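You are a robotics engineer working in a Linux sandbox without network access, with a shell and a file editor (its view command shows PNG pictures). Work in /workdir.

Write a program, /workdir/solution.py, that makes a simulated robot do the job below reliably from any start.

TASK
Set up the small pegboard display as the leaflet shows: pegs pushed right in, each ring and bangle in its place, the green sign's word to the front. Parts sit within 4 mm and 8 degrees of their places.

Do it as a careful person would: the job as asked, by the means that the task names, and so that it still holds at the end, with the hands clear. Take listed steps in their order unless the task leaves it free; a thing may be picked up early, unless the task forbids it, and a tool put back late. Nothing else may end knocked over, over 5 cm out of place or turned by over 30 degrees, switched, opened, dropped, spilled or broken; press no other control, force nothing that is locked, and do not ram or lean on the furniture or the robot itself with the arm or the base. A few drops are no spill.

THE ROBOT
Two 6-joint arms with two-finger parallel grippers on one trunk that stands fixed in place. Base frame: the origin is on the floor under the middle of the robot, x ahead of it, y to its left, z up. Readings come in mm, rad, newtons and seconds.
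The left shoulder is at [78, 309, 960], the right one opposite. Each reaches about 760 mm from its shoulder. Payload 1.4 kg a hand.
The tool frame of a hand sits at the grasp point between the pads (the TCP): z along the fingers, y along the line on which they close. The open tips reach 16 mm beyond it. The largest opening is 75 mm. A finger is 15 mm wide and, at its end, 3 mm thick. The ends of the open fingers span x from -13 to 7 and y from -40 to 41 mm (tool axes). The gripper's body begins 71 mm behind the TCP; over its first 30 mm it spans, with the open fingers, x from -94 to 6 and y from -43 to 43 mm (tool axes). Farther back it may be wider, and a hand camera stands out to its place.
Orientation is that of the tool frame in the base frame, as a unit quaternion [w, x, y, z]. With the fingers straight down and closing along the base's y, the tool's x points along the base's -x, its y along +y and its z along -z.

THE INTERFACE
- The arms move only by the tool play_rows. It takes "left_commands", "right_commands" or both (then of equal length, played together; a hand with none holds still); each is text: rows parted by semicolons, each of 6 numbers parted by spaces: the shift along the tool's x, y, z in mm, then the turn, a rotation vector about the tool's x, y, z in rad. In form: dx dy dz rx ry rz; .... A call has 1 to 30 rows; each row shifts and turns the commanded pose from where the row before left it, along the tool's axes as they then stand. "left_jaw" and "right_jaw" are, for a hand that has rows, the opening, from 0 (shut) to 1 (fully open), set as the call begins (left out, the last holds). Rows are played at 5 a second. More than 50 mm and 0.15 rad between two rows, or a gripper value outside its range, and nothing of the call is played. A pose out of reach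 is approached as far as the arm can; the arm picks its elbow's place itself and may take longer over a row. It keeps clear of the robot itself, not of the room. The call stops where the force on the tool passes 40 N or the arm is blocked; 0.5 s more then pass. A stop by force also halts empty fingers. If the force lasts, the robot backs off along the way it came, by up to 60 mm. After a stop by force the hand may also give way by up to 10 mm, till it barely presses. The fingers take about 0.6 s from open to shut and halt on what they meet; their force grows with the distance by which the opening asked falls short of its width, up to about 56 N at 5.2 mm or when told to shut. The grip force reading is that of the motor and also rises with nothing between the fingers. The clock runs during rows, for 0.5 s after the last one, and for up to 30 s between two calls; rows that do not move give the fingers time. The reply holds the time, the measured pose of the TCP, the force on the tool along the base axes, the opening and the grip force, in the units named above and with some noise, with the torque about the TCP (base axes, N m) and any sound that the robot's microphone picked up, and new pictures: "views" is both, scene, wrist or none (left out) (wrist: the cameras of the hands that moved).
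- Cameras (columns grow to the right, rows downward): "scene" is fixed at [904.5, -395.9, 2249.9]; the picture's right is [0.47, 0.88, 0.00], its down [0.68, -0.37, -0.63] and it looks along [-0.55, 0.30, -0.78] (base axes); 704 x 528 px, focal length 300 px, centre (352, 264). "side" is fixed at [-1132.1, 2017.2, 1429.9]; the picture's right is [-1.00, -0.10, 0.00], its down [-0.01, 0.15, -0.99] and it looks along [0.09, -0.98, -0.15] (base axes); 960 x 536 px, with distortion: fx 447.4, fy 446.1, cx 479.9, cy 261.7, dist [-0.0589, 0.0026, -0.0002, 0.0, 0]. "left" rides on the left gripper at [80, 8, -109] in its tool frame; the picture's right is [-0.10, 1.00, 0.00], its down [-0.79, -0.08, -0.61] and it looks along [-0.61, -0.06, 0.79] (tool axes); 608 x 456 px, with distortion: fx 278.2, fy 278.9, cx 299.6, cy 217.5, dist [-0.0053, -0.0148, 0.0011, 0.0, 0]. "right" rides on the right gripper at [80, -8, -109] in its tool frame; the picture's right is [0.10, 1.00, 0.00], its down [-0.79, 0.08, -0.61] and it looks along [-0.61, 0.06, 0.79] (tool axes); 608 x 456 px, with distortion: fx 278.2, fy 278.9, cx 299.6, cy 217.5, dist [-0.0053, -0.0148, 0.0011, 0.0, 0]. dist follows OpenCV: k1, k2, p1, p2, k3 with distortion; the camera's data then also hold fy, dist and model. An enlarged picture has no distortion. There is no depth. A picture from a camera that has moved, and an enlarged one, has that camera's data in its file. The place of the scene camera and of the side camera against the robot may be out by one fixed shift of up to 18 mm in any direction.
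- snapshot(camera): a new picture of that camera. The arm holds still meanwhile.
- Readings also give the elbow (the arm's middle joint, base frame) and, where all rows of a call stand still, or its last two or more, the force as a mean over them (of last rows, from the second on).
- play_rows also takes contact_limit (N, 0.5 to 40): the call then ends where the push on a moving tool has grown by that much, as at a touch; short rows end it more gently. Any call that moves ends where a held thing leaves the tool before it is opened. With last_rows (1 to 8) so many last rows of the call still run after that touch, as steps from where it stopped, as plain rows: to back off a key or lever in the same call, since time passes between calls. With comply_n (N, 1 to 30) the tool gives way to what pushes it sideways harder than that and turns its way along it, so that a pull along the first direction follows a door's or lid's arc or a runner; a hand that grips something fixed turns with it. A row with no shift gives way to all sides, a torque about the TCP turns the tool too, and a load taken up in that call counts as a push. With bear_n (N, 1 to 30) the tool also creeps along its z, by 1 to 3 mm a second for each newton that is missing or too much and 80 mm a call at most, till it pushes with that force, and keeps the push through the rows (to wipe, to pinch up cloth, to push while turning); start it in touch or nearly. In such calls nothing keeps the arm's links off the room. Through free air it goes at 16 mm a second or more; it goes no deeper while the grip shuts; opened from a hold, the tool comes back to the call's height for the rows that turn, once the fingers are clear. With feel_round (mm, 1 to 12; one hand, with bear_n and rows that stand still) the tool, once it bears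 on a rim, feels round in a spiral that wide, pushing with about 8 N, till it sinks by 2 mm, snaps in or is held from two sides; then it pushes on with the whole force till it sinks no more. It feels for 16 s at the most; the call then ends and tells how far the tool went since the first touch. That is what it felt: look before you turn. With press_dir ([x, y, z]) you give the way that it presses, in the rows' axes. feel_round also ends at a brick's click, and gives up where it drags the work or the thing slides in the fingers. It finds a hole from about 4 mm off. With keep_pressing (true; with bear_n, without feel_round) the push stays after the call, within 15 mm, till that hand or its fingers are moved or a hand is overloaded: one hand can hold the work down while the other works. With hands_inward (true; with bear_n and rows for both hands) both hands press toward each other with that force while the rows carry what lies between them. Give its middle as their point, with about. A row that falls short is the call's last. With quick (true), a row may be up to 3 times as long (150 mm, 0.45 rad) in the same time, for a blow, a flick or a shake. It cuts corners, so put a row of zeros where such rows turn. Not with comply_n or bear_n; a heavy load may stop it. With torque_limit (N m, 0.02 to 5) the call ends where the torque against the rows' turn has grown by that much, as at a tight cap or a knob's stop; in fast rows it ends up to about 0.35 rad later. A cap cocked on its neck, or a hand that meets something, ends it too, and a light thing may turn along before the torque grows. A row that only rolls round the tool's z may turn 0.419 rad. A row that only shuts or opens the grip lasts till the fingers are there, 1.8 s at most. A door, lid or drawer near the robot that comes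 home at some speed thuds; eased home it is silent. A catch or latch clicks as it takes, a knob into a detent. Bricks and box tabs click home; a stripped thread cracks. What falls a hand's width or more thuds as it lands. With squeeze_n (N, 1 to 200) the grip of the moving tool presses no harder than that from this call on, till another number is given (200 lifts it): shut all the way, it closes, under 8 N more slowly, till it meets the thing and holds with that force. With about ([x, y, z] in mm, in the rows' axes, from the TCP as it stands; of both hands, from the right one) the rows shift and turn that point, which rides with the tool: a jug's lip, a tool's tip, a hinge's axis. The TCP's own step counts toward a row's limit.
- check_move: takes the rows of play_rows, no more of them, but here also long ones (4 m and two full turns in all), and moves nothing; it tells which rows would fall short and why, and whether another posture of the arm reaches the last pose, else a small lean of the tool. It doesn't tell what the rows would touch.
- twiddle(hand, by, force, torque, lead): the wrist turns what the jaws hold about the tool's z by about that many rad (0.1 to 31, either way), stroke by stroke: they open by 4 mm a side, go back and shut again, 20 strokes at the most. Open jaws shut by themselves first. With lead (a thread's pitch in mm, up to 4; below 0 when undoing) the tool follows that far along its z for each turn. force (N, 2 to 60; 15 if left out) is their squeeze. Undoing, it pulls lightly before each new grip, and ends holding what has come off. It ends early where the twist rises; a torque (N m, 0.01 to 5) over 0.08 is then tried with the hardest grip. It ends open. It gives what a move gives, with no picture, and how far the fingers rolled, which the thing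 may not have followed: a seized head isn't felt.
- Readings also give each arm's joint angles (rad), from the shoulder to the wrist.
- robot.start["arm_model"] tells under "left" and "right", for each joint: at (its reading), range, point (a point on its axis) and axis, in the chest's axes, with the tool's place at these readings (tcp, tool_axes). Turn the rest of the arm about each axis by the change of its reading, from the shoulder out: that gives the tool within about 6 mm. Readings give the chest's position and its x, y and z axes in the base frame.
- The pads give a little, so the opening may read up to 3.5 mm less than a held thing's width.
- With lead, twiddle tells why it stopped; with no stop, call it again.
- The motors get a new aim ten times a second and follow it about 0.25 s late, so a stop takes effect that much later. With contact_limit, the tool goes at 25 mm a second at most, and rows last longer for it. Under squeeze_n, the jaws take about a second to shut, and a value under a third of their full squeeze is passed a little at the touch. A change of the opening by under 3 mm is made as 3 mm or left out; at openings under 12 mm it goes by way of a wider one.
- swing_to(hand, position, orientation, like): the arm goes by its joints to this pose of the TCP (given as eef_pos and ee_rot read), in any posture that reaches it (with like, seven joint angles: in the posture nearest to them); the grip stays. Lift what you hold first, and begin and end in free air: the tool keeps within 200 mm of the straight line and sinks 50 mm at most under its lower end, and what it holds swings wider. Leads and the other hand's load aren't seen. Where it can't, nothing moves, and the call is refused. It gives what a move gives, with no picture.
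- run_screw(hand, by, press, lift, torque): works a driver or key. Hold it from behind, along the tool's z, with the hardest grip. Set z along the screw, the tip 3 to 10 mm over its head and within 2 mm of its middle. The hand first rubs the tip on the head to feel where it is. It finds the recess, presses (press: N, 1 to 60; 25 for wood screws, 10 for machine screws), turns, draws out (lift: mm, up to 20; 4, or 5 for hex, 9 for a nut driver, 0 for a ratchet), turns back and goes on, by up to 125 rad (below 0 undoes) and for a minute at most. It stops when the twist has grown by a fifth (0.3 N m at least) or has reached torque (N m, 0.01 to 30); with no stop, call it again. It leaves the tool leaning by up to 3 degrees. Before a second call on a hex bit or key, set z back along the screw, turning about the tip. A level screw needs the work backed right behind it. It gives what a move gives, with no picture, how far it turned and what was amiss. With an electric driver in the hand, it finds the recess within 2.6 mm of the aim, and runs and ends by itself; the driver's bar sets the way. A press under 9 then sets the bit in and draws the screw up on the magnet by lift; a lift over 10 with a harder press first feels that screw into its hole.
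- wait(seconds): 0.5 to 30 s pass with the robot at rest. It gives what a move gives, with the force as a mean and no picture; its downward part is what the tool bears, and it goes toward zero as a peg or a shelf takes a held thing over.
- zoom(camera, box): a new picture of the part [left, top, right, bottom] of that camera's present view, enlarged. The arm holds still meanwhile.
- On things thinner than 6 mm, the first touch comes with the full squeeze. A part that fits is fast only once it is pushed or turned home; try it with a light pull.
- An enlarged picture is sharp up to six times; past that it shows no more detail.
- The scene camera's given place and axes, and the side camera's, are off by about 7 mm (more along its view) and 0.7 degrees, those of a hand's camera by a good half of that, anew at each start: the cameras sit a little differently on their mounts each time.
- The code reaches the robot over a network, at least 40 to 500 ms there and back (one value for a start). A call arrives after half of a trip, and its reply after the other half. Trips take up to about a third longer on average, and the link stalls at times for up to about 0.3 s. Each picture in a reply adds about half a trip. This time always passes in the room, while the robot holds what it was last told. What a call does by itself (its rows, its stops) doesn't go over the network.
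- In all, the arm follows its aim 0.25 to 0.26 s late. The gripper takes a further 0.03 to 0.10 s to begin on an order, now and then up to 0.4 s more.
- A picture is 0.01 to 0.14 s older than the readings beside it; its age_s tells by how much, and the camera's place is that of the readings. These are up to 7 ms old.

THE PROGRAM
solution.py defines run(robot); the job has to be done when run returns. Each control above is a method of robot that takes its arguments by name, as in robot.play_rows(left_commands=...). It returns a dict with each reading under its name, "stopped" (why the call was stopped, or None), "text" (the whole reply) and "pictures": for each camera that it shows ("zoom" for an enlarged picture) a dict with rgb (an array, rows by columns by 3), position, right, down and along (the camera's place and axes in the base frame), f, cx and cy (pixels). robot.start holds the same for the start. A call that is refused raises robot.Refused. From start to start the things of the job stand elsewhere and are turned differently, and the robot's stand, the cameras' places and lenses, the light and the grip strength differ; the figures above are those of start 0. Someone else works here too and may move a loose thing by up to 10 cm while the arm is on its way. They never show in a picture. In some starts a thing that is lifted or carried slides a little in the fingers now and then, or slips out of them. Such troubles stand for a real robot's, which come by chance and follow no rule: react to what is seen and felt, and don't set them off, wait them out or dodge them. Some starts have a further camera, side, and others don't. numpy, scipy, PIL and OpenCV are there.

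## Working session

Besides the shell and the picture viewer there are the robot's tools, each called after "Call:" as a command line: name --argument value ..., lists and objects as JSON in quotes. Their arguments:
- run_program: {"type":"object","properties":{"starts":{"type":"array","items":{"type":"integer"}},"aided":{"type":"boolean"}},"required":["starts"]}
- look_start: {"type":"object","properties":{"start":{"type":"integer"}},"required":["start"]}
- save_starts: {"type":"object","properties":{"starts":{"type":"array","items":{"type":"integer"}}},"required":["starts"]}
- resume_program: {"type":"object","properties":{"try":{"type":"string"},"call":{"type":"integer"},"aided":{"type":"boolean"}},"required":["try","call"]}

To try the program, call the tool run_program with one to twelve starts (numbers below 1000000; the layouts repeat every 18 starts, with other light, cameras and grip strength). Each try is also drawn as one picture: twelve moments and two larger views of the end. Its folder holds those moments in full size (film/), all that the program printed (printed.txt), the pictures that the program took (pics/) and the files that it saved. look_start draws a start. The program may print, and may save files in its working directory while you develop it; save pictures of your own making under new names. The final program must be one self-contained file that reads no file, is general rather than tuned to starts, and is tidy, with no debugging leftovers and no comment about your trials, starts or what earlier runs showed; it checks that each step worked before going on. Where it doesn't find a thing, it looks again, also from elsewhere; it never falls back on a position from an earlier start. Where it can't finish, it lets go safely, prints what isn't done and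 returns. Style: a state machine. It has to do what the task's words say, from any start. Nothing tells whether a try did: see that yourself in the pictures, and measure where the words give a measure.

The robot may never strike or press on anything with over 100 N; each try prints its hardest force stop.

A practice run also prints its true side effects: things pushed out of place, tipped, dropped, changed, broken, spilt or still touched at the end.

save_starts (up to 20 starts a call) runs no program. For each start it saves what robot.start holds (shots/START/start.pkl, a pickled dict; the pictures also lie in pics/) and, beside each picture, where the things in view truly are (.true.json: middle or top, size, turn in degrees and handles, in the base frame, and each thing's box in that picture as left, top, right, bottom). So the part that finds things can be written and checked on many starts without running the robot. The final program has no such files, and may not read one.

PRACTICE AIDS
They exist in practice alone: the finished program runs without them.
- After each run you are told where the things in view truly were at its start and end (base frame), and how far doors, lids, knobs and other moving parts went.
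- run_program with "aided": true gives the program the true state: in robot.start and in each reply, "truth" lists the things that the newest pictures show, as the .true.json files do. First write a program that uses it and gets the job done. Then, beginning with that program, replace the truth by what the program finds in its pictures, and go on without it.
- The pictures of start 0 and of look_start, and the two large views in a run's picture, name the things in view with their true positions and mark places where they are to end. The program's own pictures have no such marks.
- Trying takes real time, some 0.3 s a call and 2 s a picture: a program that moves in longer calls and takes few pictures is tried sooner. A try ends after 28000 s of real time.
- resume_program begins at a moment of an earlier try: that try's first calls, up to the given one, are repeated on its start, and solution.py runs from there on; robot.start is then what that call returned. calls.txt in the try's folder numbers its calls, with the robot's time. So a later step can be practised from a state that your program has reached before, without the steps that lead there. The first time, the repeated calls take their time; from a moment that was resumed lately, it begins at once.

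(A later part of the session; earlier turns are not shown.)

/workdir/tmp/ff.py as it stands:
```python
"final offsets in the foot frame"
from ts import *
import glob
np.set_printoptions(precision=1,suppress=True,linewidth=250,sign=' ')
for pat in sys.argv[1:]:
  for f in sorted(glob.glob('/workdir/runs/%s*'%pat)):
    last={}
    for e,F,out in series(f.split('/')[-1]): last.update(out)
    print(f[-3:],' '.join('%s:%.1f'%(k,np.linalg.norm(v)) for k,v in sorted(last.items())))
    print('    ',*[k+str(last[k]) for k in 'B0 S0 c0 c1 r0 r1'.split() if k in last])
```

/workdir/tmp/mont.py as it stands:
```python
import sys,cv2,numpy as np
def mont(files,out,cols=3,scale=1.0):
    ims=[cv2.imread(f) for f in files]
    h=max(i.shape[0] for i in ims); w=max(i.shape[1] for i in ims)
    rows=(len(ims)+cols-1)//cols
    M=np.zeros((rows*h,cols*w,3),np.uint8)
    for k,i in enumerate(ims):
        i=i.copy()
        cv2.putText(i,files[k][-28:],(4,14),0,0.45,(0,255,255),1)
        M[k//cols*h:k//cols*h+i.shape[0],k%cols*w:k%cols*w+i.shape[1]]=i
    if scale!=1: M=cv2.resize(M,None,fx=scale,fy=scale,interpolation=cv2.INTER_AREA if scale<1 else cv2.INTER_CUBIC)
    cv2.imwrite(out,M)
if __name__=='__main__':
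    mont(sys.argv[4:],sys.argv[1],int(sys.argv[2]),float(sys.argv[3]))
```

Call:
run_program --starts '[154,161,156,151,152,153,155,157]' --aided true

```text
start 154: the program ran to its end; ended at 1998 s after 1339 calls; force stops 0; side effects: none; picture: runs/079_start154/film.png
truly, at the start (base frame, mm): display foot middle [660.0, -60.0, 757.0], turned 95.0 degrees; small pegboard middle [541.0, 263.0, 865.0], turned -12.0 degrees; display peg middle [519.0, 75.0, 759.0], turned -127.0 degrees; display peg middle [496.0, 45.0, 759.0], turned -127.0 degrees; display peg middle [474.0, 16.0, 759.0], turned -127.0 degrees; display peg middle [453.0, -13.0, 759.0], turned -127.0 degrees; display peg middle [431.0, -42.0, 759.0], turned -127.0 degrees; display peg middle [410.0, -71.0, 759.0], turned -127.0 degrees; ring shelf middle [440.0, 164.0, 748.0], turned -3.0 degrees; ring cone middle [765.0, -252.0, 764.0], turned 91.0 degrees; wide band ring middle [545.0, -156.0, 744.0], turned -100.0 degrees; ring cone middle [478.0, -143.0, 764.0], turned -27.0 degrees; wide band ring middle [711.0, -288.0, 744.0], turned 58.0 degrees; resin bangle middle [527.0, -333.0, 748.0], turned -94.0 degrees; resin bangle middle [410.0, -238.0, 748.0], turned -109.0 degrees; resin bangle middle [419.0, -345.0, 748.0], turned -85.0 degrees
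truly, at the end (base frame, mm): display foot middle [662.0, -79.0, 757.0], turned 95.0 degrees; small pegboard middle [541.0, 263.0, 865.0], turned -12.0 degrees; display peg middle [519.0, 75.0, 759.0], turned -127.0 degrees; display peg middle [496.0, 45.0, 759.0], turned -127.0 degrees; display peg middle [474.0, 16.0, 759.0], turned -127.0 degrees; display peg middle [453.0, -13.0, 759.0], turned -127.0 degrees; display peg middle [431.0, -42.0, 759.0], turned -127.0 degrees; display peg middle [410.0, -71.0, 759.0], turned -127.0 degrees; ring shelf middle [440.0, 164.0, 748.0], turned -3.0 degrees; ring cone middle [453.0, -132.0, 764.0], turned 165.0 degrees; wide band ring middle [561.0, -356.0, 744.0], turned -114.0 degrees; ring cone middle [372.0, -3.0, 764.0], turned -26.0 degrees; wide band ring middle [365.0, -366.0, 744.0], turned -31.0 degrees; resin bangle middle [601.0, 384.0, 748.0], turned -3.0 degrees; resin bangle middle [385.0, 65.0, 748.0], turned -97.0 degrees; resin bangle middle [382.0, -158.0, 748.0], turned -69.0 degrees
pick: the cone is not where it was
not done: the board is not in its place
not done: the peg is not in its place
not done: the peg is not in its place
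not done: the peg is not in its place
not done: the peg is not in its place
not done: the peg is not in its place
not done: the peg is not in its place
not done: the shelf is not in its place
not done: the cone is not in its place
not done: the cone is not in its place
not done: the ring is not in its place
not done: the ring is not in its place
not done: the orange is not in its place
not done: the teal is not in its place
not done: the pink is not in its place
not done: the purple is not in its place
not done: the sign is not in its place

start 161: the program ran to its end; ended at 3154 s after 2039 calls; force stops 0; side effects: none; picture: runs/079_start161/film.png
truly, at the start (base frame, mm): display foot middle [674.0, -109.0, 757.0], turned -72.0 degrees; small pegboard middle [643.0, 222.0, 865.0], turned -9.0 degrees; display peg middle [445.0, -5.0, 759.0], turned -105.0 degrees; display peg middle [436.0, -42.0, 759.0], turned -105.0 degrees; display peg middle [427.0, -77.0, 759.0], turned -105.0 degrees; display peg middle [418.0, -112.0, 759.0], turned -105.0 degrees; display peg middle [408.0, -147.0, 759.0], turned -105.0 degrees; display peg middle [399.0, -182.0, 759.0], turned -105.0 degrees; ring shelf middle [424.0, 141.0, 748.0], turned 9.0 degrees; ring cone middle [513.0, -134.0, 764.0], turned -80.0 degrees; wide band ring middle [654.0, -309.0, 744.0], turned -120.0 degrees; ring cone middle [744.0, -327.0, 764.0], turned 175.0 degrees; wide band ring middle [699.0, -384.0, 744.0], turned -150.0 degrees; resin bangle middle [522.0, -394.0, 748.0], turned -97.0 degrees; resin bangle middle [411.0, -272.0, 748.0], turned -71.0 degrees; resin bangle middle [402.0, -394.0, 748.0], turned -87.0 degrees
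truly, at the end (base frame, mm): display foot middle [561.0, 28.0, 757.0], turned -62.0 degrees; small pegboard middle [567.0, 32.0, 864.0], turned -62.0 degrees; display peg middle [498.0, 97.0, 810.0], turned 117.0 degrees; display peg middle [540.0, 17.0, 809.0], turned 114.0 degrees; display peg middle [582.0, -62.0, 855.0], turned -58.0 degrees; display peg middle [497.0, 96.0, 945.0], turned 118.0 degrees; display peg middle [539.0, 17.0, 945.0], turned 118.0 degrees; display peg middle [581.0, -63.0, 945.0], turned -60.0 degrees; ring shelf middle [515.0, 55.0, 818.0], turned -62.0 degrees; ring cone middle [498.0, 89.0, 846.0], turned 174.0 degrees; wide band ring middle [498.0, 88.0, 856.0], turned 178.0 degrees; ring cone middle [532.0, 23.0, 846.0], turned 103.0 degrees; wide band ring middle [532.0, 23.0, 856.0], turned 76.0 degrees; resin bangle middle [578.0, -63.0, 830.0], turned -62.0 degrees; resin bangle middle [492.0, 94.0, 920.0], turned -66.0 degrees; resin bangle middle [535.0, 14.0, 920.0], turned 8.0 degrees
the pink is off by 1.6 mm and 7 degrees
the pink is off by 2.2 mm and 8 degrees
the purple is off by 3.2 mm and 2 degrees
the pink is off by 4.6 mm and 4 degrees

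start 156: the program ran to its end; ended at 3254 s after 1620 calls; force stops 0; side effects: none; picture: runs/079_start156/film.png
truly, at the start (base frame, mm): display foot middle [670.0, 26.0, 757.0], turned 89.0 degrees; small pegboard middle [516.0, 324.0, 865.0], turned -8.0 degrees; display peg middle [347.0, 87.0, 759.0], turned -84.0 degrees; display peg middle [351.0, 49.0, 759.0], turned -84.0 degrees; display peg middle [355.0, 13.0, 759.0], turned -84.0 degrees; display peg middle [358.0, -22.0, 759.0], turned -84.0 degrees; display peg middle [362.0, -58.0, 759.0], turned -84.0 degrees; display peg middle [365.0, -94.0, 759.0], turned -84.0 degrees; ring shelf middle [325.0, 212.0, 748.0], turned -88.0 degrees; ring cone middle [567.0, -84.0, 764.0], turned -142.0 degrees; wide band ring middle [575.0, -161.0, 744.0], turned -100.0 degrees; ring cone middle [507.0, 18.0, 764.0], turned 157.0 degrees; wide band ring middle [664.0, -199.0, 744.0], turned -122.0 degrees; resin bangle middle [465.0, -290.0, 748.0], turned -90.0 degrees; resin bangle middle [346.0, -184.0, 748.0], turned -96.0 degrees; resin bangle middle [350.0, -294.0, 748.0], turned -86.0 degrees
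truly, at the end (base frame, mm): display foot middle [542.0, 89.0, 757.0], turned -59.0 degrees; small pegboard middle [548.0, 93.0, 864.0], turned -59.0 degrees; display peg middle [475.0, 155.0, 810.0], turned -46.0 degrees; display peg middle [521.0, 77.0, 809.0], turned 119.0 degrees; display peg middle [567.0, 0.0, 855.0], turned 120.0 degrees; display peg middle [473.0, 154.0, 945.0], turned 119.0 degrees; display peg middle [520.0, 76.0, 944.0], turned 120.0 degrees; display peg middle [567.0, 0.0, 945.0], turned 119.0 degrees; ring shelf middle [495.0, 114.0, 818.0], turned -59.0 degrees; ring cone middle [513.0, 83.0, 846.0], turned 50.0 degrees; ring cone middle [477.0, 144.0, 846.0], turned -26.0 degrees; resin bangle middle [566.0, -3.0, 830.0], turned -27.0 degrees; resin bangle middle [469.0, 153.0, 920.0], turned -61.0 degrees; resin bangle middle [517.0, 73.0, 920.0], turned -26.0 degrees; resin bangle middle [564.0, -2.0, 920.0], turned 18.0 degrees; header sign middle [546.0, 92.0, 990.0], turned -59.0 degrees
pick: the ring is not where it was

start 151: the program ran to its end; ended at 2473 s after 1589 calls; force stops 0; side effects: none; picture: runs/079_start151/film.png
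truly, at the start (base frame, mm): display foot middle [430.0, -25.0, 757.0], turned -90.0 degrees; small pegboard middle [458.0, 286.0, 865.0], turned 4.0 degrees; display peg middle [246.0, 86.0, 759.0], turned -93.0 degrees; display peg middle [244.0, 48.0, 759.0], turned -93.0 degrees; display peg middle [242.0, 12.0, 759.0], turned -93.0 degrees; display peg middle [240.0, -24.0, 759.0], turned -93.0 degrees; display peg middle [238.0, -60.0, 759.0], turned -93.0 degrees; display peg middle [236.0, -96.0, 759.0], turned -93.0 degrees; ring shelf middle [282.0, 156.0, 748.0], turned 180.0 degrees; ring cone middle [555.0, -271.0, 764.0], turned -88.0 degrees; wide band ring middle [396.0, -254.0, 744.0], turned -59.0 degrees; ring cone middle [527.0, 10.0, 764.0], turned 108.0 degrees; wide band ring middle [428.0, -355.0, 744.0], turned -54.0 degrees; resin bangle middle [309.0, -327.0, 748.0], turned -89.0 degrees; resin bangle middle [193.0, -197.0, 748.0], turned -100.0 degrees; resin bangle middle [183.0, -313.0, 748.0], turned -89.0 degrees
truly, at the end (base frame, mm): display foot middle [495.0, -33.0, 757.0], turned -68.0 degrees; small pegboard middle [501.0, -30.0, 864.0], turned -68.0 degrees; display peg middle [440.0, 42.0, 810.0], turned 125.0 degrees; display peg middle [473.0, -41.0, 810.0], turned -82.0 degrees; display peg middle [506.0, -125.0, 855.0], turned 114.0 degrees; display peg middle [438.0, 42.0, 945.0], turned 112.0 degrees; display peg middle [471.0, -41.0, 945.0], turned 111.0 degrees; display peg middle [504.0, -125.0, 945.0], turned 112.0 degrees; ring shelf middle [453.0, -2.0, 818.0], turned -69.0 degrees; ring cone middle [467.0, -37.0, 846.0], turned 126.0 degrees; wide band ring middle [440.0, 30.0, 856.0], turned 141.0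 degrees; ring cone middle [441.0, 30.0, 846.0], turned -142.0 degrees; wide band ring middle [466.0, -37.0, 856.0], turned 159.0 degrees; resin bangle middle [503.0, -127.0, 830.0], turned -68.0 degrees; resin bangle middle [434.0, 42.0, 920.0], turned -77.0 degrees; resin bangle middle [468.0, -42.0, 920.0], turned -60.0 degrees

start 152: the program ran to its end; ended at 1945 s after 962 calls; force stops 0; side effects: none; picture: runs/079_start152/film.png
truly, at the start (base frame, mm): display foot middle [494.0, 85.0, 757.0], turned -93.0 degrees; small pegboard middle [356.0, 363.0, 866.0], turned -5.0 degrees; display peg middle [305.0, 160.0, 759.0], turned -72.0 degrees; display peg middle [317.0, 124.0, 759.0], turned -72.0 degrees; display peg middle [329.0, 90.0, 759.0], turned -72.0 degrees; display peg middle [340.0, 55.0, 759.0], turned -72.0 degrees; display peg middle [351.0, 21.0, 759.0], turned -72.0 degrees; display peg middle [363.0, -13.0, 759.0], turned -72.0 degrees; ring shelf middle [312.0, 242.0, 748.0], turned -12.0 degrees; ring cone middle [610.0, 55.0, 764.0], turned -52.0 degrees; wide band ring middle [570.0, -138.0, 744.0], turned -96.0 degrees; ring cone middle [594.0, -12.0, 764.0], turned -1.0 degrees; wide band ring middle [482.0, -111.0, 744.0], turned 74.0 degrees; resin bangle middle [360.0, -230.0, 748.0], turned -83.0 degrees; resin bangle middle [264.0, -113.0, 748.0], turned -82.0 degrees; resin bangle middle [243.0, -214.0, 748.0], turned -97.0 degrees
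truly, at the end (base frame, mm): display foot middle [515.0, 96.0, 757.0], turned -61.0 degrees; small pegboard middle [521.0, 99.0, 864.0], turned -61.0 degrees; display peg middle [450.0, 163.0, 809.0], turned -66.0 degrees; display peg middle [494.0, 85.0, 809.0], turned 118.0 degrees; display peg middle [538.0, 6.0, 855.0], turned 119.0 degrees; display peg middle [449.0, 162.0, 945.0], turned -61.0 degrees; display peg middle [493.0, 84.0, 945.0], turned -62.0 degrees; display peg middle [537.0, 5.0, 945.0], turned 118.0 degrees; ring shelf middle [468.0, 123.0, 817.0], turned 119.0 degrees; ring cone middle [450.0, 155.0, 846.0], turned 26.0 degrees; wide band ring middle [232.0, 189.0, 774.0], turned -32.0 degrees; ring cone middle [232.0, 189.0, 764.0], turned 46.0 degrees; wide band ring middle [450.0, 154.0, 856.0], turned -72.0 degrees; resin bangle middle [360.0, -230.0, 748.0], turned -83.0 degrees; resin bangle middle [264.0, -113.0, 748.0], turned -82.0 degrees; resin bangle middle [243.0, -214.0, 748.0], turned -97.0 degrees
check: the cone is not where it was
check: the cone is not where it was
check: the cone is not where it was
check: the cone is not where it was
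check: the cone is not where it was

start 153: the program ran to its end; ended at 2643 s after 1674 calls; force stops 0; side effects: none; picture: runs/079_start153/film.png
truly, at the start (base frame, mm): display foot middle [536.0, -17.0, 757.0], turned -95.0 degrees; small pegboard middle [534.0, 299.0, 865.0], turned 5.0 degrees; display peg middle [328.0, 57.0, 759.0], turned -102.0 degrees; display peg middle [320.0, 20.0, 759.0], turned -102.0 degrees; display peg middle [312.0, -15.0, 759.0], turned -102.0 degrees; display peg middle [304.0, -50.0, 759.0], turned -102.0 degrees; display peg middle [297.0, -86.0, 759.0], turned -102.0 degrees; display peg middle [289.0, -121.0, 759.0], turned -102.0 degrees; ring shelf middle [344.0, 153.0, 748.0], turned -24.0 degrees; ring cone middle [404.0, -136.0, 764.0], turned 142.0 degrees; wide band ring middle [622.0, -236.0, 744.0], turned -66.0 degrees; ring cone middle [648.0, -124.0, 764.0], turned 108.0 degrees; wide band ring middle [494.0, -295.0, 744.0], turned -83.0 degrees; resin bangle middle [403.0, -330.0, 748.0], turned -89.0 degrees; resin bangle middle [296.0, -217.0, 748.0], turned 108.0 degrees; resin bangle middle [298.0, -339.0, 748.0], turned -94.0 degrees
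truly, at the end (base frame, mm): display foot middle [502.0, -25.0, 757.0], turned -67.0 degrees; small pegboard middle [508.0, -22.0, 864.0], turned -67.0 degrees; display peg middle [480.0, -34.0, 810.0], turned 115.0 degrees; display peg middle [514.0, -117.0, 855.0], turned 115.0 degrees; display peg middle [443.0, 49.0, 945.0], turned 113.0 degrees; display peg middle [479.0, -35.0, 945.0], turned 114.0 degrees; display peg middle [513.0, -118.0, 944.0], turned 114.0 degrees; ring shelf middle [459.0, 6.0, 818.0], turned 113.0 degrees; ring cone middle [474.0, -28.0, 846.0], turned -34.0 degrees; wide band ring middle [445.0, 40.0, 856.0], turned 130.0 degrees; ring cone middle [445.0, 40.0, 846.0], turned -100.0 degrees; wide band ring middle [473.0, -28.0, 856.0], turned 119.0 degrees; resin bangle middle [511.0, -117.0, 830.0], turned -67.0 degrees; resin bangle middle [439.0, 48.0, 920.0], turned 110.0 degrees; resin bangle middle [475.0, -37.0, 920.0], turned -50.0 degrees; resin bangle middle [510.0, -121.0, 920.0], turned -63.0 degrees

start 155: the program ran to its end; ended at 2167 s after 1280 calls; force stops 0; side effects: none; picture: runs/079_start155/film.png
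truly, at the start (base frame, mm): display foot middle [450.0, 3.0, 757.0], turned -82.0 degrees; small pegboard middle [411.0, 299.0, 865.0], turned -1.0 degrees; display peg middle [274.0, 115.0, 759.0], turned -80.0 degrees; display peg middle [281.0, 77.0, 759.0], turned -80.0 degrees; display peg middle [287.0, 42.0, 759.0], turned -80.0 degrees; display peg middle [293.0, 6.0, 759.0], turned -80.0 degrees; display peg middle [299.0, -29.0, 759.0], turned -80.0 degrees; display peg middle [305.0, -65.0, 759.0], turned -80.0 degrees; ring shelf middle [329.0, 209.0, 748.0], turned 176.0 degrees; ring cone middle [557.0, -225.0, 764.0], turned -105.0 degrees; wide band ring middle [506.0, -228.0, 744.0], turned -66.0 degrees; ring cone middle [440.0, -259.0, 764.0], turned -94.0 degrees; wide band ring middle [421.0, -189.0, 744.0], turned -80.0 degrees; resin bangle middle [321.0, -277.0, 748.0], turned -101.0 degrees; resin bangle middle [210.0, -152.0, 748.0], turned -103.0 degrees; resin bangle middle [209.0, -289.0, 748.0], turned -86.0 degrees
truly, at the end (base frame, mm): display foot middle [476.0, 14.0, 757.0], turned -76.0 degrees; small pegboard middle [483.0, 15.0, 864.0], turned -76.0 degrees; display peg middle [431.0, 95.0, 809.0], turned -58.0 degrees; display peg middle [453.0, 8.0, 809.0], turned 109.0 degrees; display peg middle [475.0, -80.0, 855.0], turned 106.0 degrees; display peg middle [430.0, 95.0, 945.0], turned -92.0 degrees; display peg middle [452.0, 8.0, 945.0], turned 102.0 degrees; display peg middle [474.0, -80.0, 945.0], turned 104.0 degrees; ring shelf middle [438.0, 50.0, 817.0], turned -77.0 degrees; ring cone middle [430.0, 83.0, 846.0], turned 126.0 degrees; wide band ring middle [446.0, 14.0, 856.0], turned -43.0 degrees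; ring cone middle [447.0, 14.0, 846.0], turned -72.0 degrees; wide band ring middle [430.0, 83.0, 856.0], turned 122.0 degrees; resin bangle middle [470.0, -82.0, 830.0], turned -72.0 degrees; resin bangle middle [426.0, 96.0, 920.0], turned -66.0 degrees; resin bangle middle [449.0, 9.0, 920.0], turned -65.0 degrees

start 157: the program ran to its end; ended at 2266 s after 1477 calls; force stops 0; side effects: none; picture: runs/079_start157/film.png
truly, at the start (base frame, mm): display foot middle [545.0, 76.0, 757.0], turned -90.0 degrees; small pegboard middle [480.0, 362.0, 865.0], turned 0.0 degrees; display peg middle [341.0, 158.0, 759.0], turned -88.0 degrees; display peg middle [342.0, 120.0, 759.0], turned -88.0 degrees; display peg middle [343.0, 84.0, 759.0], turned -88.0 degrees; display peg middle [344.0, 48.0, 759.0], turned -88.0 degrees; display peg middle [345.0, 12.0, 759.0], turned -88.0 degrees; display peg middle [347.0, -24.0, 759.0], turned -88.0 degrees; ring shelf middle [388.0, 248.0, 748.0], turned 15.0 degrees; ring cone middle [648.0, 47.0, 764.0], turned -37.0 degrees; wide band ring middle [639.0, -95.0, 744.0], turned -88.0 degrees; ring cone middle [643.0, -183.0, 764.0], turned -177.0 degrees; wide band ring middle [639.0, -243.0, 744.0], turned -92.0 degrees; resin bangle middle [466.0, -233.0, 748.0], turned -92.0 degrees; resin bangle middle [348.0, -147.0, 748.0], turned -90.0 degrees; resin bangle middle [344.0, -248.0, 748.0], turned -87.0 degrees
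truly, at the end (base frame, mm): display foot middle [538.0, 98.0, 757.0], turned -59.0 degrees; small pegboard middle [544.0, 102.0, 864.0], turned -59.0 degrees; display peg middle [471.0, 164.0, 810.0], turned -64.0 degrees; display peg middle [517.0, 87.0, 809.0], turned 120.0 degrees; display peg middle [562.0, 9.0, 855.0], turned 117.0 degrees; display peg middle [470.0, 162.0, 945.0], turned -58.0 degrees; display peg middle [515.0, 86.0, 945.0], turned -62.0 degrees; display peg middle [561.0, 8.0, 945.0], turned 118.0 degrees; ring shelf middle [491.0, 124.0, 818.0], turned -60.0 degrees; ring cone middle [509.0, 93.0, 846.0], turned 60.0 degrees; resin bangle middle [559.0, 9.0, 830.0], turned 124.0 degrees; resin bangle middle [468.0, 160.0, 920.0], turned 118.0 degrees; resin bangle middle [511.0, 86.0, 920.0], turned -62.0 degrees; resin bangle middle [558.0, 5.0, 920.0], turned -56.0 degrees; header sign middle [541.0, 102.0, 990.0], turned -59.0 degrees; swift post middle [365.0, -520.0, 781.0], turned -90.0 degrees
the shelf is off by 2.8 mm and 3 degrees
pick: the pink is not where it was
```

```bash
cd /workdir; grep -n "PICK\|SLIDE\|TROUBLE\| by \|goal\|FINISH" runs/079_start154/log.txt | sed 's/^[0-9]*://' | cut -c1-90 | tr '\n' ' ' | sed 's/  */ /g' | cut -c1-3800; echo; echo; tail -62 runs/079_start152/log.txt | cut -c1-140
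```

```text
[76] PICK orange 448s [88] by right 2 [113] PICK teal 531s [125] by right 7 [144] PICK pink 572s [156] by right 8 [183] PICK purple 620s [196] by right 8 [217] PICK purple 663s [237] by left 3 [264] PICK cone 720s [278] by right 6 [307] PICK cone 782s [329] TROUBLE the cone is not where it was ['pick'] [341] PICK ring 826s [354] by right 7 [381] PICK cone 875s [398] by right 16 [416] PICK ring 922s [431] by right 10 [454] SLIDE board 968s [477] foot [ 665.22 -67.39 -173.92] goal [ 508. -224.63 -44. ] [477] PICK pink 999s [491] by right 9 [515] PICK pink 1043s [528] by right 4 [551] PICK pink 1082s [564] by right 9 [588] PICK pink 1121s [601] by right 4 [625] PICK pink 1158s [638] by right 9 [663] PICK pink 1197s [677] by right 4 [710] PICK pink 1245s [722] by right 9 [745] PICK pink 1285s [758] by right 4 [782] PICK pink 1325s [796] by right 9 [822] PICK pink 1369s [834] by right 9 [856] PICK pink 1408s [869] by right 4 [887] PICK pink 1449s [900] by right 4 [928] PICK pink 1495s [940] by right 9 [965] PICK pink 1541s [982] by right 9 [1009] PICK pink 1589s [1025] by right 4 [1049] PICK pink 1632s [1063] by right 4 [1088] PICK pink 1677s [1104] by right 9 [1122] PICK pink 1714s [1136] by right 9 [1156] PICK pink 1755s [1169] by right 4 [1191] PICK pink 1795s [1204] by right 4 [1226] PICK pink 1836s [1239] by right 9 [1265] PICK pink 1879s [1278] by right 9 [1297] PICK pink 1918s [1311] by right 4 [1338] PICK pink 1961s 


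[875]   settle 0.62 in 2
[876]   grip right 21.1
[878]   by right 8
[878] CARRY ring 1768s
[880]   sight ring held  sup 0.97/0.97 n 74 d [-0.3  0.7  0.4] [ 0.2 -0.2 -0.1] err [0.7 0.5 1.2]
[880] PLACE ring 1770s
[883]   sight cone   sup 0.97/0.97 n 86 d [ 0.1 -0.  -0.3] [ 0.1 -0.3 -0. ] err [-1.3  0.9  0.7]
[883]   sight ring held  sup 0.96/0.97 n 73 d [ 0.7 -0.2 -0.8] [-0.3 -1.9  0.2] err [-1.3 -0.2  0.5]
[886]   sight ring held  sup 0.95/0.95 n 75 d [-0.3  0.3  0.5] [ 0.  -0.2 -0. ] err [-1.5  1.1  1. ]
[887]   settle 1.44 in 1
[889]   sight ring held  sup 0.92/0.92 n 75 d [-0.2  0.1  0.4] [ 0.  -0.1 -0. ] err [-0.4  0.8  0.9]
[893]   settle 1.07 in 4
[895]   sight ring held  sup 0.97/0.97 n 75 d [-0. -0. -0.] [ 0.3 -0.1 -0.2] err [-0.5  0.5  0.5]
[898]   settle 0.75 in 2
[902]   settle 0.79 in 4
[905]   settle 0.74 in 3
[910] CHECK ring 1808s
[914]   sight cone  FAILED sup 0.00/0.00 n 55 d [ 0.4 -1.2  0.1] [0. 0. 0.] err [0.1 1.7 0.7]
[914]   sight cone  FAILED sup 0.02/0.00 n 65 d [ 3.3 -2.3  0.1] [-0. -0. -0.] err [3.  0.7 0.7]
[914]   TROUBLE the cone is not where it was ['check', 'observe']
[914]   misfit 0.0 mm 0.0 deg [0. 0. 0.]
[914] RECOVER ring 1819s
[914] SEARCH ring 1819s
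[923]   sight ring   sup 0.79/0.94 n 346 d [-0.2  0.3 -0.3] [ 2.3 -1.1  0. ] err [-0.5  1.5  1.5]
[923] CHOOSE ring 1834s
[923] PICK cone 1834s
[923] CHECK ring 1834s
[926]   sight cone  FAILED sup 0.29/0.29 n 182 d [ 0.9  2.2 -0.2] [-0.1  0.3 -0.1] err [0.6 3.4 1.5]
[926]   sight cone  FAILED sup 0.30/0.29 n 183 d [ 1.7  3.3 -0.9] [ 0.2  0.2 -0. ] err [1.4 4.5 0.8]
[926]   TROUBLE the cone is not where it was ['check', 'observe']
[926]   misfit 0.5 mm 2.6 deg [-0.19  0.32 -0.26]
[926] RECOVER ring 1840s
[926] SEARCH ring 1840s
[935]   sight ring   sup 0.81/0.95 n 352 d [0.3 0.  0.2] [2.8 1.1 0. ] err [-0.4  1.5  1.7]
[935] CHOOSE ring 1856s
[935] PICK cone 1856s
[935] CHECK ring 1856s
[938]   sight cone  FAILED sup 0.01/0.01 n 183 d [ 2.  -1.2 -0.1] [0. 0. 0.] err [1.6 0.  1.7]
[938]   sight cone  FAILED sup 0.06/0.06 n 198 d [14.2 -5.1  0.1] [-0.2  0.2 -0.1] err [13.8 -3.7  1.9]
[938]   TROUBLE the cone is not where it was ['check', 'observe']
[938]   misfit 0.4 mm 5.1 deg [ 0.07  0.36 -0.11]
[938] RECOVER ring 1865s
[938] SEARCH ring 1865s
[947]   sight ring   sup 0.78/0.92 n 357 d [-0.  -0.1 -0.3] [ 1.4  4.2 -0. ] err [-0.3  1.4  1.1]
[947] CHOOSE ring 1881s
[947] PICK cone 1881s
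[947] CHECK ring 1881s
[950]   sight cone  FAILED sup 0.32/0.31 n 185 d [ 1.4  2.6 -0.1] [-0.2  0.1 -0.1] err [1.  3.8 1.3]
[950]   sight cone  FAILED sup 0.34/0.33 n 186 d [ 1.4  2.7 -0.1] [-0.2  0.2 -0. ] err [1.  3.9 1.3]
[950]   TROUBLE the cone is not where it was ['check', 'observe']
[950]   misfit 0.4 mm 7.7 deg [ 0.02  0.25 -0.36]
[950] RECOVER ring 1887s
[950] SEARCH ring 1887s
[959]   sight ring   sup 0.86/0.96 n 346 d [ 0.3  0.  -0.4] [-0.4  2.7 -0. ] err [0.1 1.6 1.3]
[959] CHOOSE ring 1902s
[959] PICK cone 1902s
[959] CHECK ring 1902s
[962]   sight cone  FAILED sup 0.06/0.06 n 200 d [ 5.7 -1.7  0.3] [ 0.  0. -0.] err [ 5.5 -0.4  2.4]
[962]   sight cone  FAILED sup 0.09/0.09 n 196 d [12.7  0.3 -0. ] [-0.1  0.1 -0. ] err [12.4  1.7  2. ]
[962]   TROUBLE the cone is not where it was ['check', 'observe']
[962]   misfit 0.8 mm 9.1 deg [ 0.35  0.26 -0.71]
[962] RECOVER ring 1910s
```

```bash
cd /workdir/tmp; python ff.py 079 2>&1 | cut -c1-260
```

```text
151 B0:1.7 S0:1.6 b0:2.9 b1:2.3 b3:1.1 c0:3.2 c1:3.0 p0:1.2 p1:1.7 p2:2.3 p3:2.8 p4:3.5 p5:4.2 r0:2.8 r1:2.9
     B0[-1.6  0.5  0.5] S0[-0.1 -0.5 -1.5] c0[ 0.8 -2.4 -2. ] c1[-0.2 -2.2 -2. ] r0[-0.1 -2.  -2. ] r1[-1.1 -1.8 -2. ]
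152 B0:1.7 S0:3.0 c0:3.1 p0:2.9 p1:2.5 p2:1.6 p3:3.6 p4:3.0 p5:2.8 r0:2.8
     B0[-1.5 -0.3  0.5] S0[-0.8  1.4 -2.5] c0[-1.   2.1 -2. ] r0[-1.5  1.2 -2. ]
153 B0:1.7 S0:1.6 b0:3.0 b1:2.5 b3:2.1 c0:2.3 c1:2.2 p0:1.7 p1:1.8 p2:2.9 p3:3.5 p4:3.0 p5:4.4 r0:2.3 r1:2.1
     B0[-1.6  0.4  0.5] S0[-0.2  0.3 -1.5] c0[ 0.2  1.1 -2. ] c1[ 0.3 -0.8 -2. ] r0[ 0.2  1.1 -2. ] r1[-0.6 -0.4 -2. ]
154 
    
155 B0:1.5 S0:2.8 b0:2.4 b1:2.0 b2:1.5 b3:2.7 c0:3.6 c1:3.0 p0:2.8 p1:2.5 p2:2.0 p3:3.0 p4:2.7 p5:2.7 r0:3.6 r1:3.2
     B0[-1.2 -0.7  0.5] S0[-0.9 -0.9 -2.5] c0[-0.7 -2.9 -2. ] c1[-0.9 -2.  -2. ] r0[-0.7 -2.9 -2. ] r1[-1.9 -1.7 -2. ]
156 B0:1.2 S0:1.6 b0:3.6 b1:2.7 b3:1.6 c0:2.0 c1:2.3 p0:1.9 p1:2.8 p2:2.5 p3:3.8 p4:3.9 p5:2.5 r0:2.0 r1:3.1
     B0[-1.   0.3  0.5] S0[-0.2  0.6 -1.5] c0[-0.1 -0.4 -2. ] c1[-0.7  0.8 -2. ] r0[-0.1 -0.4 -2. ] r1[-1.   2.2 -2. ]
157 B0:1.2 S0:2.1 b0:1.5 b1:4.3 b3:3.1 c0:2.6 c1:2.6 p0:1.9 p1:2.8 p2:3.5 p3:3.2 p4:4.1 p5:4.6 r0:2.6 r1:2.6
     B0[-1.   0.3  0.5] S0[ 0.4  1.5 -1.5] c0[ 0.9  1.3 -2. ] c1[-0.2  1.7 -2. ] r0[ 0.9  1.3 -2. ] r1[-0.2  1.7 -2. ]
161 B0:1.4 S0:1.7 b0:2.9 b1:2.5 b3:2.0 c0:3.2 c1:2.1 p0:1.5 p1:2.5 p2:1.9 p3:2.5 p4:2.6 p5:3.0 r0:2.5 r1:2.1
     B0[-1.1  0.7  0.5] S0[-0.7  0.4 -1.5] c0[ 0.3  2.4 -2. ] c1[-0.7  0.2 -2. ] r0[-0.2  1.6 -2. ] r1[-0.7  0.2 -2. ]
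```

```bash
cd /workdir; python tmp/mont.py tmp/m.png 2 0.8 runs/079_start152/s0914.jpg runs/079_start152/s0923.jpg runs/079_start152/s0926.jpg runs/079_start152/s0938.jpg; cat dev/see.py
```

```text
from cal import *
#BEGIN


# ---------------------------------------------------------------- shapes of the parts

def circle(centre, u, v, radius, n):
    """Points and tangents of a circle in the plane of the unit vectors u and v."""
    a = (np.arange(n) + 0.5)[:, None] * 2 * np.pi / n
    return centre + radius * (np.cos(a) * u + np.sin(a) * v), np.cos(a) * v - np.sin(a) * u


class Block:
    """A box about its middle, less some boxes (middle, half size) and bores (middle, axis, radius, half length)."""

    def __init__(self, size, cuts=(), bores=(), spacing=4.0):
        self.half, self.bores = np.array(size) / 2, bores
        self.cuts = [(np.array(c, float), np.array(h, float)) for c, h in cuts]
        points, tangents = [], []
        for middle, half in [(np.zeros(3), self.half)] + self.cuts:
            low, high = np.maximum(middle - half, -self.half), np.minimum(middle + half, self.half)
            for k, (along, u, v) in enumerate(np.roll(np.eye(3), -k, 0) for k in range(3)):
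                n = max(3, int((high - low)[k] / spacing))
                line = (low[k] + (high - low)[k] * (np.arange(n) + 0.5) / n)[:, None] * along
                for corner in (a * u + b * v for a in (low, high) for b in (low, high)):
                    around = sum(self.inside(line + corner + 0.2 * (a * u + b * v)) * 1 for a in (-1, 1) for b in (-1, 1))
                    points.append((line + corner)[around % 2 == 1])
                    tangents.append(np.tile(along, (len(points[-1]), 1)))
        for middle, axis, radius, length in bores:
            along, u, v = np.roll(np.eye(3), -axis, 0)
            for end in (-1, 1):
                if abs(middle[axis] + end * length) >= self.half[axis]:
                    centre = np.array(middle) * (1 - along) + end * along * self.half
                    for found, part in zip((points, tangents), circle(centre, u, v, radius, 12 + int(radius))):
                        found.append(part)
        self.points, self.tangents = np.vstack(points), np.vstack(tangents)

    def inside(self, p):
        solid = np.all(np.abs(p) < self.half, -1)
        for middle, half in self.cuts:
            solid &= np.any(np.abs(p - middle) > half, -1)
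        candidates = p[solid]
        kept = np.ones(len(candidates), bool)
        for middle, axis, radius, length in self.bores:
            d = (candidates - middle) ** 2
            kept &= (d[:, axis] > length ** 2) | (d.sum(1) - d[:, axis] > radius ** 2)
        solid[solid] = kept
        return solid

    def edges(self, eye):
        return self.points, self.tangents, np.ones(len(self.points), bool)


class Turned:
    """A body turned about z, from its outline of (radius, z) with z rising; it may have a bore."""

    def __init__(self, outline, bore=0.0, creases=()):
        self.r, self.z = np.array(outline, float).T
        self.bore, self.half = bore, np.array([self.r.max(), self.r.max(), self.z.max()])
        rims = list(outline) + ([(bore, self.z[0]), (bore, self.z[-1])] if bore else [])
        circles = [circle([0, 0, z], np.eye(3)[0], np.eye(3)[1], r, min(int(4 + 4 * r), 28 + int(r))) for r, z in rims]
        self.points, self.tangents = (np.vstack(part) for part in zip(*circles))
        self.sharp = np.concatenate([[k in creases or k >= len(outline)] * len(c[0]) for k, c in enumerate(circles)])

    def inside(self, p):
        r = np.hypot(p[..., 0], p[..., 1])
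        return (r < np.interp(p[..., 2], self.z, self.r, 0, 0)) & (r > self.bore)

    def edges(self, eye):
        z = np.arange(self.z[0] + 0.4, self.z[-1], 1.5)
        r = np.interp(z, self.z, self.r)
        slope = (np.interp(z + 0.05, self.z, self.r) - r) / 0.05
        c = (r - slope * (z - eye[2])) / max(np.hypot(eye[0], eye[1]), 1e-6)
        z, r, slope, c = (np.tile(v[np.abs(c) < 1], 2) for v in (z, r, slope, c))
        a = np.arctan2(eye[1], eye[0]) + np.arccos(c) * np.repeat([-1, 1], len(c) // 2)
        points = np.c_[r * np.cos(a), r * np.sin(a), z]
        tangents = unit(np.c_[slope * np.cos(a), slope * np.sin(a), np.ones(len(a))])
        return np.vstack([self.points, points]), np.vstack([self.tangents, tangents]), np.r_[self.sharp, z > 1e9]


HOLES = {(row, column): np.array([0.0, 90.0 - 45 * column, 82.5 - 45 * row]) for row in range(4) for column in range(5)}
FOOT = Block((125, 300, 34), [((8.25, 0, 17), (9.4, 130.7, 28))], spacing=5.0)
BOARD = Block((18, 260, 235), bores=[(h, 0, 5.0, 10) for h in HOLES.values()], spacing=4.0)
SHELF = Block((50, 140, 17), [((0, y, -8.5), (30, 7.7, 7)) for y in (-45, 45)],
              [((0, y, 8.5), 2, 15.8, 4) for y in (-36, 36)], 3.0)
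SIGN = Block((31.5, 140, 44.6), [((0, 0, -22.3), (9.8, 80, 14))], spacing=3.0)
PEG = Turned([(6.3, -39), (9, -36), (9, -32), (7, -30.2), (7, 21.3), (4.9, 21.5), (4.9, 37.4), (3.6, 38.8)], 0, (0, 1, 2))
CONE = Turned([(12.5, -24), (13.9, -22.6), (13.9, -13.5), (4.35, 22), (1.2, 24)], 0, (0,))
RING = Turned([(10.6, -4.5), (11.4, -2.2), (11.4, 2.2), (10.6, 4.5)], 9.0, (3, 0))
RINGED = Turned([(12.5, -24), (13.9, -22.6), (13.9, -13.5), (8.8, 5.4), (10.6, 5.5), (11.4, 7.8), (11.4, 12.2), (10.6, 14.5),
                 (9, 14.55), (6.35, 14.6), (4.35, 22), (1.2, 24)], 0, (0, 4, 7, 8))
BANGLE = Turned([(34.45, -8), (36.15, -4.3), (37.25, -1.2), (37.25, 1.2), (36.15, 4.3), (34.45, 8)], 31.65, (0, 5))


# ---------------------------------------------------------------- fitting a shape to pictures

def tint(rgb):
    """Brightness, redness and blueness, as logarithms."""
    r, g, b = np.moveaxis(np.log(np.asarray(rgb, np.float32) + 8), -1, 0)
    return np.stack([(r + g + b) / 3, r - g, b - g], -1)


# Hue and its tolerance in degrees, least and greatest saturation, against the grey of the mat.
COLOURS = {"foot": (-58, 14, 0.36, 0.8), "board": (-60, 22, 0.09, 0.27), "peg": (-51, 9, 0.36, 0.85),
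           "pine": (-63, 12, 0.25, 0.7), "shelf": (-39, 12, 0.2, 0.55), "cone": (146, 18, 0.22, 2.0),
           "gold": (-62, 14, 0.15, 0.8), "orange": (-61, 12, 0.55, 3.0), "pink": (22, 16, 0.25, 3.0),
           "purple": (58, 16, 0.3, 3.0), "teal": (-175, 16, 0.3, 3.0), "green": (-148, 18, 0.15, 2.0)}


def likeness(tints, colour):
    """How well tints match a colour, from 0 to 1; None stands for any colour."""
    if colour is None:
        return np.ones(tints.shape[:-1])
    hue, tolerance, least, most = COLOURS[colour]
    off = wrap(np.arctan2(tints[..., 2], tints[..., 1]) - np.radians(hue)) / np.radians(tolerance)
    saturation = np.maximum(np.hypot(tints[..., 1], tints[..., 2]), 1e-3)
    return 1 / (1 + off ** 4) / (1 + (least / saturation) ** 8) / (1 + (saturation / most) ** 8)


def balance(views):
    """Takes each camera's grey from the mat."""
    grid = ground(220, 700, -350, 250, 6, TABLE)
    for arm in {v.arm for v in views}:
        tints = np.vstack([tint(v.sample(v.rgb, grid))[v.sample(v.open, grid) > 250] for v in views if v.arm is arm])
        bins, counts = np.unique((tints[:, 1:] / 0.04).round(), axis=0, return_counts=True)
        arm.grey = np.median(tints[np.abs(tints[:, 1:] - 0.04 * bins[counts.argmax()]).max(1) < 0.06], 0)


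def hidden(eye, points, boxes):
    return np.any([box.hides(eye, points) for box in boxes] + [np.zeros(len(points), bool)], 0)


def outline(shape, T, view, boxes):
    """Visible edge points of a shape: places, pixels, normals in the picture, and whether they bound the shape."""
    eye = apply(inv(T), view.eye)
    points, tangents, sharp = shape.edges(eye)
    world = apply(T, points)
    pixels = view.project(world)
    keep = np.all((pixels > 3) & (pixels < view.size - 4), 1) & ~hidden(view.eye, world, boxes)
    keep[keep] = view.open[tuple(pixels[keep].astype(int).T[::-1])] > 0
    back = unit(eye - points)
    keep &= np.linalg.norm(np.cross(back, tangents), axis=1) > 0.25
    points, tangents, sharp, back = points[keep], tangents[keep], sharp[keep], back[keep]
    across = unit(np.cross(back, tangents))
    steps = np.geomspace(0.4, 2 * shape.half.max(), 16)[:, None, None]
    front = np.array([shape.inside(points + s * 0.2 * across + steps * back).any(0) for s in (-1, 1)])
    behind = np.array([shape.inside(points + s * 0.2 * across - np.r_[0 * steps[:1], steps] * back).any(0) for s in (-1, 1)])
    body = front | behind
    bound = body[0] != body[1]
    keep = bound | (sharp & ~front.all(0) & body[0])
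    across *= np.where(body[1] & bound, -1, 1)[:, None]
    points, across, tangents = points[keep], across[keep], tangents[keep]
    pixels = view.project(apply(T, points))
    along = unit(view.project(apply(T, points + 0.1 * tangents)) - pixels)
    normals = along[:, ::-1] * [1, -1]
    normals *= np.sign((normals * (view.project(apply(T, points + 0.1 * across)) - pixels)).sum(1))[:, None]
    return points, pixels, normals, bound[keep]


def edge_candidates(view, colour, pixels, normals, bound, reach):
    """The edges on each normal within the reach: offsets (px), strengths, and how well they suit the colour."""
    step = max(0.7, reach / 28)
    s = np.arange(-int(reach / step) - 4, int(reach / step) + 5) * step
    image = view.blurred(step * 0.7)
    lines = 0
    for side in (-1.2 * step, 0, 1.2 * step):
        at = ((pixels + side * normals[:, ::-1] * [1, -1])[:, None] + s[:, None] * normals[:, None]).astype(np.float32)
        lines = lines + cv2.remap(image, at[..., 0], at[..., 1], cv2.INTER_LINEAR, borderMode=cv2.BORDER_REPLICATE) / 3
    change = np.linalg.norm(lines[:, 2:] - lines[:, :-2], axis=-1)
    tints = tint(lines) - view.arm.grey
    like = likeness(tints, colour)
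    if colour == "board":
        # In strong light the board looks white.
        like = np.maximum(like, 0.7 * (((tints[..., 0] > 0.33) & (np.abs(tints[..., 1:]).max(-1) < 0.1)) | (lines.min(-1) > 215)))
    peak, before, after = change[:, 3:-3], change[:, 2:-4], change[:, 4:-2]
    offsets = s[4:-4] + step * 0.5 * (before - after) / np.minimum(before + after - 2 * peak, -1e-6) * (peak >= before) * (peak > after)
    inner, outer = np.maximum(like[:, :-8], like[:, 2:-6]), like[:, 8:]
    if colour == "cone":
        # The glossy cone mirrors the room along its outline and shows its own colour only farther in.
        deep = (0.6 * pixels + 0.4 * pixels.mean(0))[None].astype(np.float32)
        deep = tint(cv2.remap(image, deep[..., 0], deep[..., 1], cv2.INTER_LINEAR)) - view.arm.grey
        inner = np.maximum(inner, 0.8 * np.percentile(likeness(deep, colour), 75))
    belongs = np.where(bound[:, None], 0.3 * inner + 0.7 * np.clip(inner - outer, 0, 1), 0.6 * np.maximum(inner, outer))
    contrast = peak / (lines[:, 4:-4].mean(-1) + 40)
    return offsets, contrast ** 2 / (contrast ** 2 + 0.07 ** 2) * (peak >= before) * (peak > after), belongs + 0.03


class Fit:
    """A fitted pose, how many points of its outline were in view, and the shares of them that the pictures bear out:
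    by an edge of the thing's colour (support), and by any edge at all."""

    def __init__(self, T, seen, support, edges):
        self.pose, self.seen, self.support, self.edges = T, seen, support, edges
        self.merit = max(0.4 * support + 0.6 * edges, 0.75 * support)


def fit(shape, colour, start, views, freedom, reach=6.0, boxes=(), frame=None, blind=False):
    """Moves a shape from its starting pose until its edges lie on those of the pictures; a blind fit takes any edge.

    freedom: standard deviations (mm, degrees) of the pose along and about the axes of the frame.
    A seventh unknown lets the whole outline swell or shrink, as bright parts of a picture spill over dark ones."""
    frame = start if frame is None else frame
    prior = np.diag(1 / np.r_[freedom[:3], np.radians(freedom[3:]), 0.4] ** 2)
    axes, T, total = frame[:3, :3], start, np.zeros(6)
    for search in (reach, reach / 2, min(reach / 4, 1.5), 0.0):
        pivot = apply(T @ inv(start), frame[:3, 3])
        rows, candidates = [], []
        for view in views:
            points, pixels, normals, bound = outline(shape, T, view, boxes)
            if len(points) < 5:
                continue
            world = apply(T, points)
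            slope = np.stack([((view.project(world + 0.1 * a) - pixels) * normals).sum(1) / 0.1 for a in np.eye(3)], 1)
            scale = np.median(np.linalg.norm(slope, axis=1))
            grain = max(0.8, 0.14 * scale)
            wide = max(search * scale, 4 * grain)
            offsets, edge, belongs = edge_candidates(view, colour, pixels, normals, bound, wide)
            plain, suited = edge * np.where(bound, 0.33, 0.6)[:, None], edge * belongs
            best = np.argsort(-(plain if blind else suited + 0.01 * edge), 1)[:, :5]
            rows.append(np.c_[slope @ axes, np.cross(world - pivot, slope) @ axes, bound] / grain)
            candidates.append([np.take_along_axis(values, best, 1) for values in (offsets / grain, plain, suited)]
                              + [np.full((len(points), 1), wide / grain)])
        if not rows:
            return Fit(start, 0, 0.0, 0.0)
        J = np.vstack(rows)
        offsets, plain, suited, wide = (np.vstack(part) for part in zip(*candidates))
        step = np.zeros(7)
        for narrow in np.geomspace(0.5, 0.18, 10):
            sigma = np.maximum(wide * narrow, 0.9)
            weight = (plain if blind else suited) * np.exp(-0.5 * ((offsets - (J @ step)[:, None]) / sigma) ** 2)
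            share = weight / (weight.sum(1, keepdims=True) + 0.12)
            w = share.sum(1) / sigma[:, 0] ** 2 / 4
            aim = (share * offsets).sum(1) / (share.sum(1) + 1e-9)
            step = np.linalg.solve(J.T @ (J * w[:, None]) + prior, J.T @ (w * aim) - prior @ np.r_[total, 0])
        total += step[:6]
        T = pose(rot(axes @ step[3:6]), pivot + axes @ step[:3]) @ pose(p=-pivot) @ T
    near = np.abs(offsets - (J @ step)[:, None]) < 2
    return Fit(T, len(J), *(float(np.mean((strength * near).max(1) > 0.2)) for strength in (suited, plain)))


def careful_fit(shape, colour, start, views, freedom, reach, boxes, frame, variants):
    """A fit that, unless it is beyond doubt, is weighed against blind ones and against those from varied poses."""
    def fitted(T, search, blind=False):
        return fit(shape, colour, T, views, freedom, search, boxes, T @ inv(start) @ frame, blind)

    def worth(f):
        moves = np.linalg.norm(f.pose[:3, 3] - start[:3, 3])
        return f.merit + 0.03 * (f is first) - 0.03 * min(moves / reach, 2) - (f.seen < 0.6 * first.seen)

    first = fitted(start, reach)
    if first.merit > 0.93 or not first.seen:
        return first
    rivals = [first, fitted(start, 2.0, True), fitted(first.pose, 1.0, True), fitted(start, reach, True)]
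    best = max(rivals, key=worth)
    if best.merit < 0.93:
        rivals += [fitted(T, 4.0, first.support < 0.6) for T in variants(best)]
    return max(rivals, key=worth)
```

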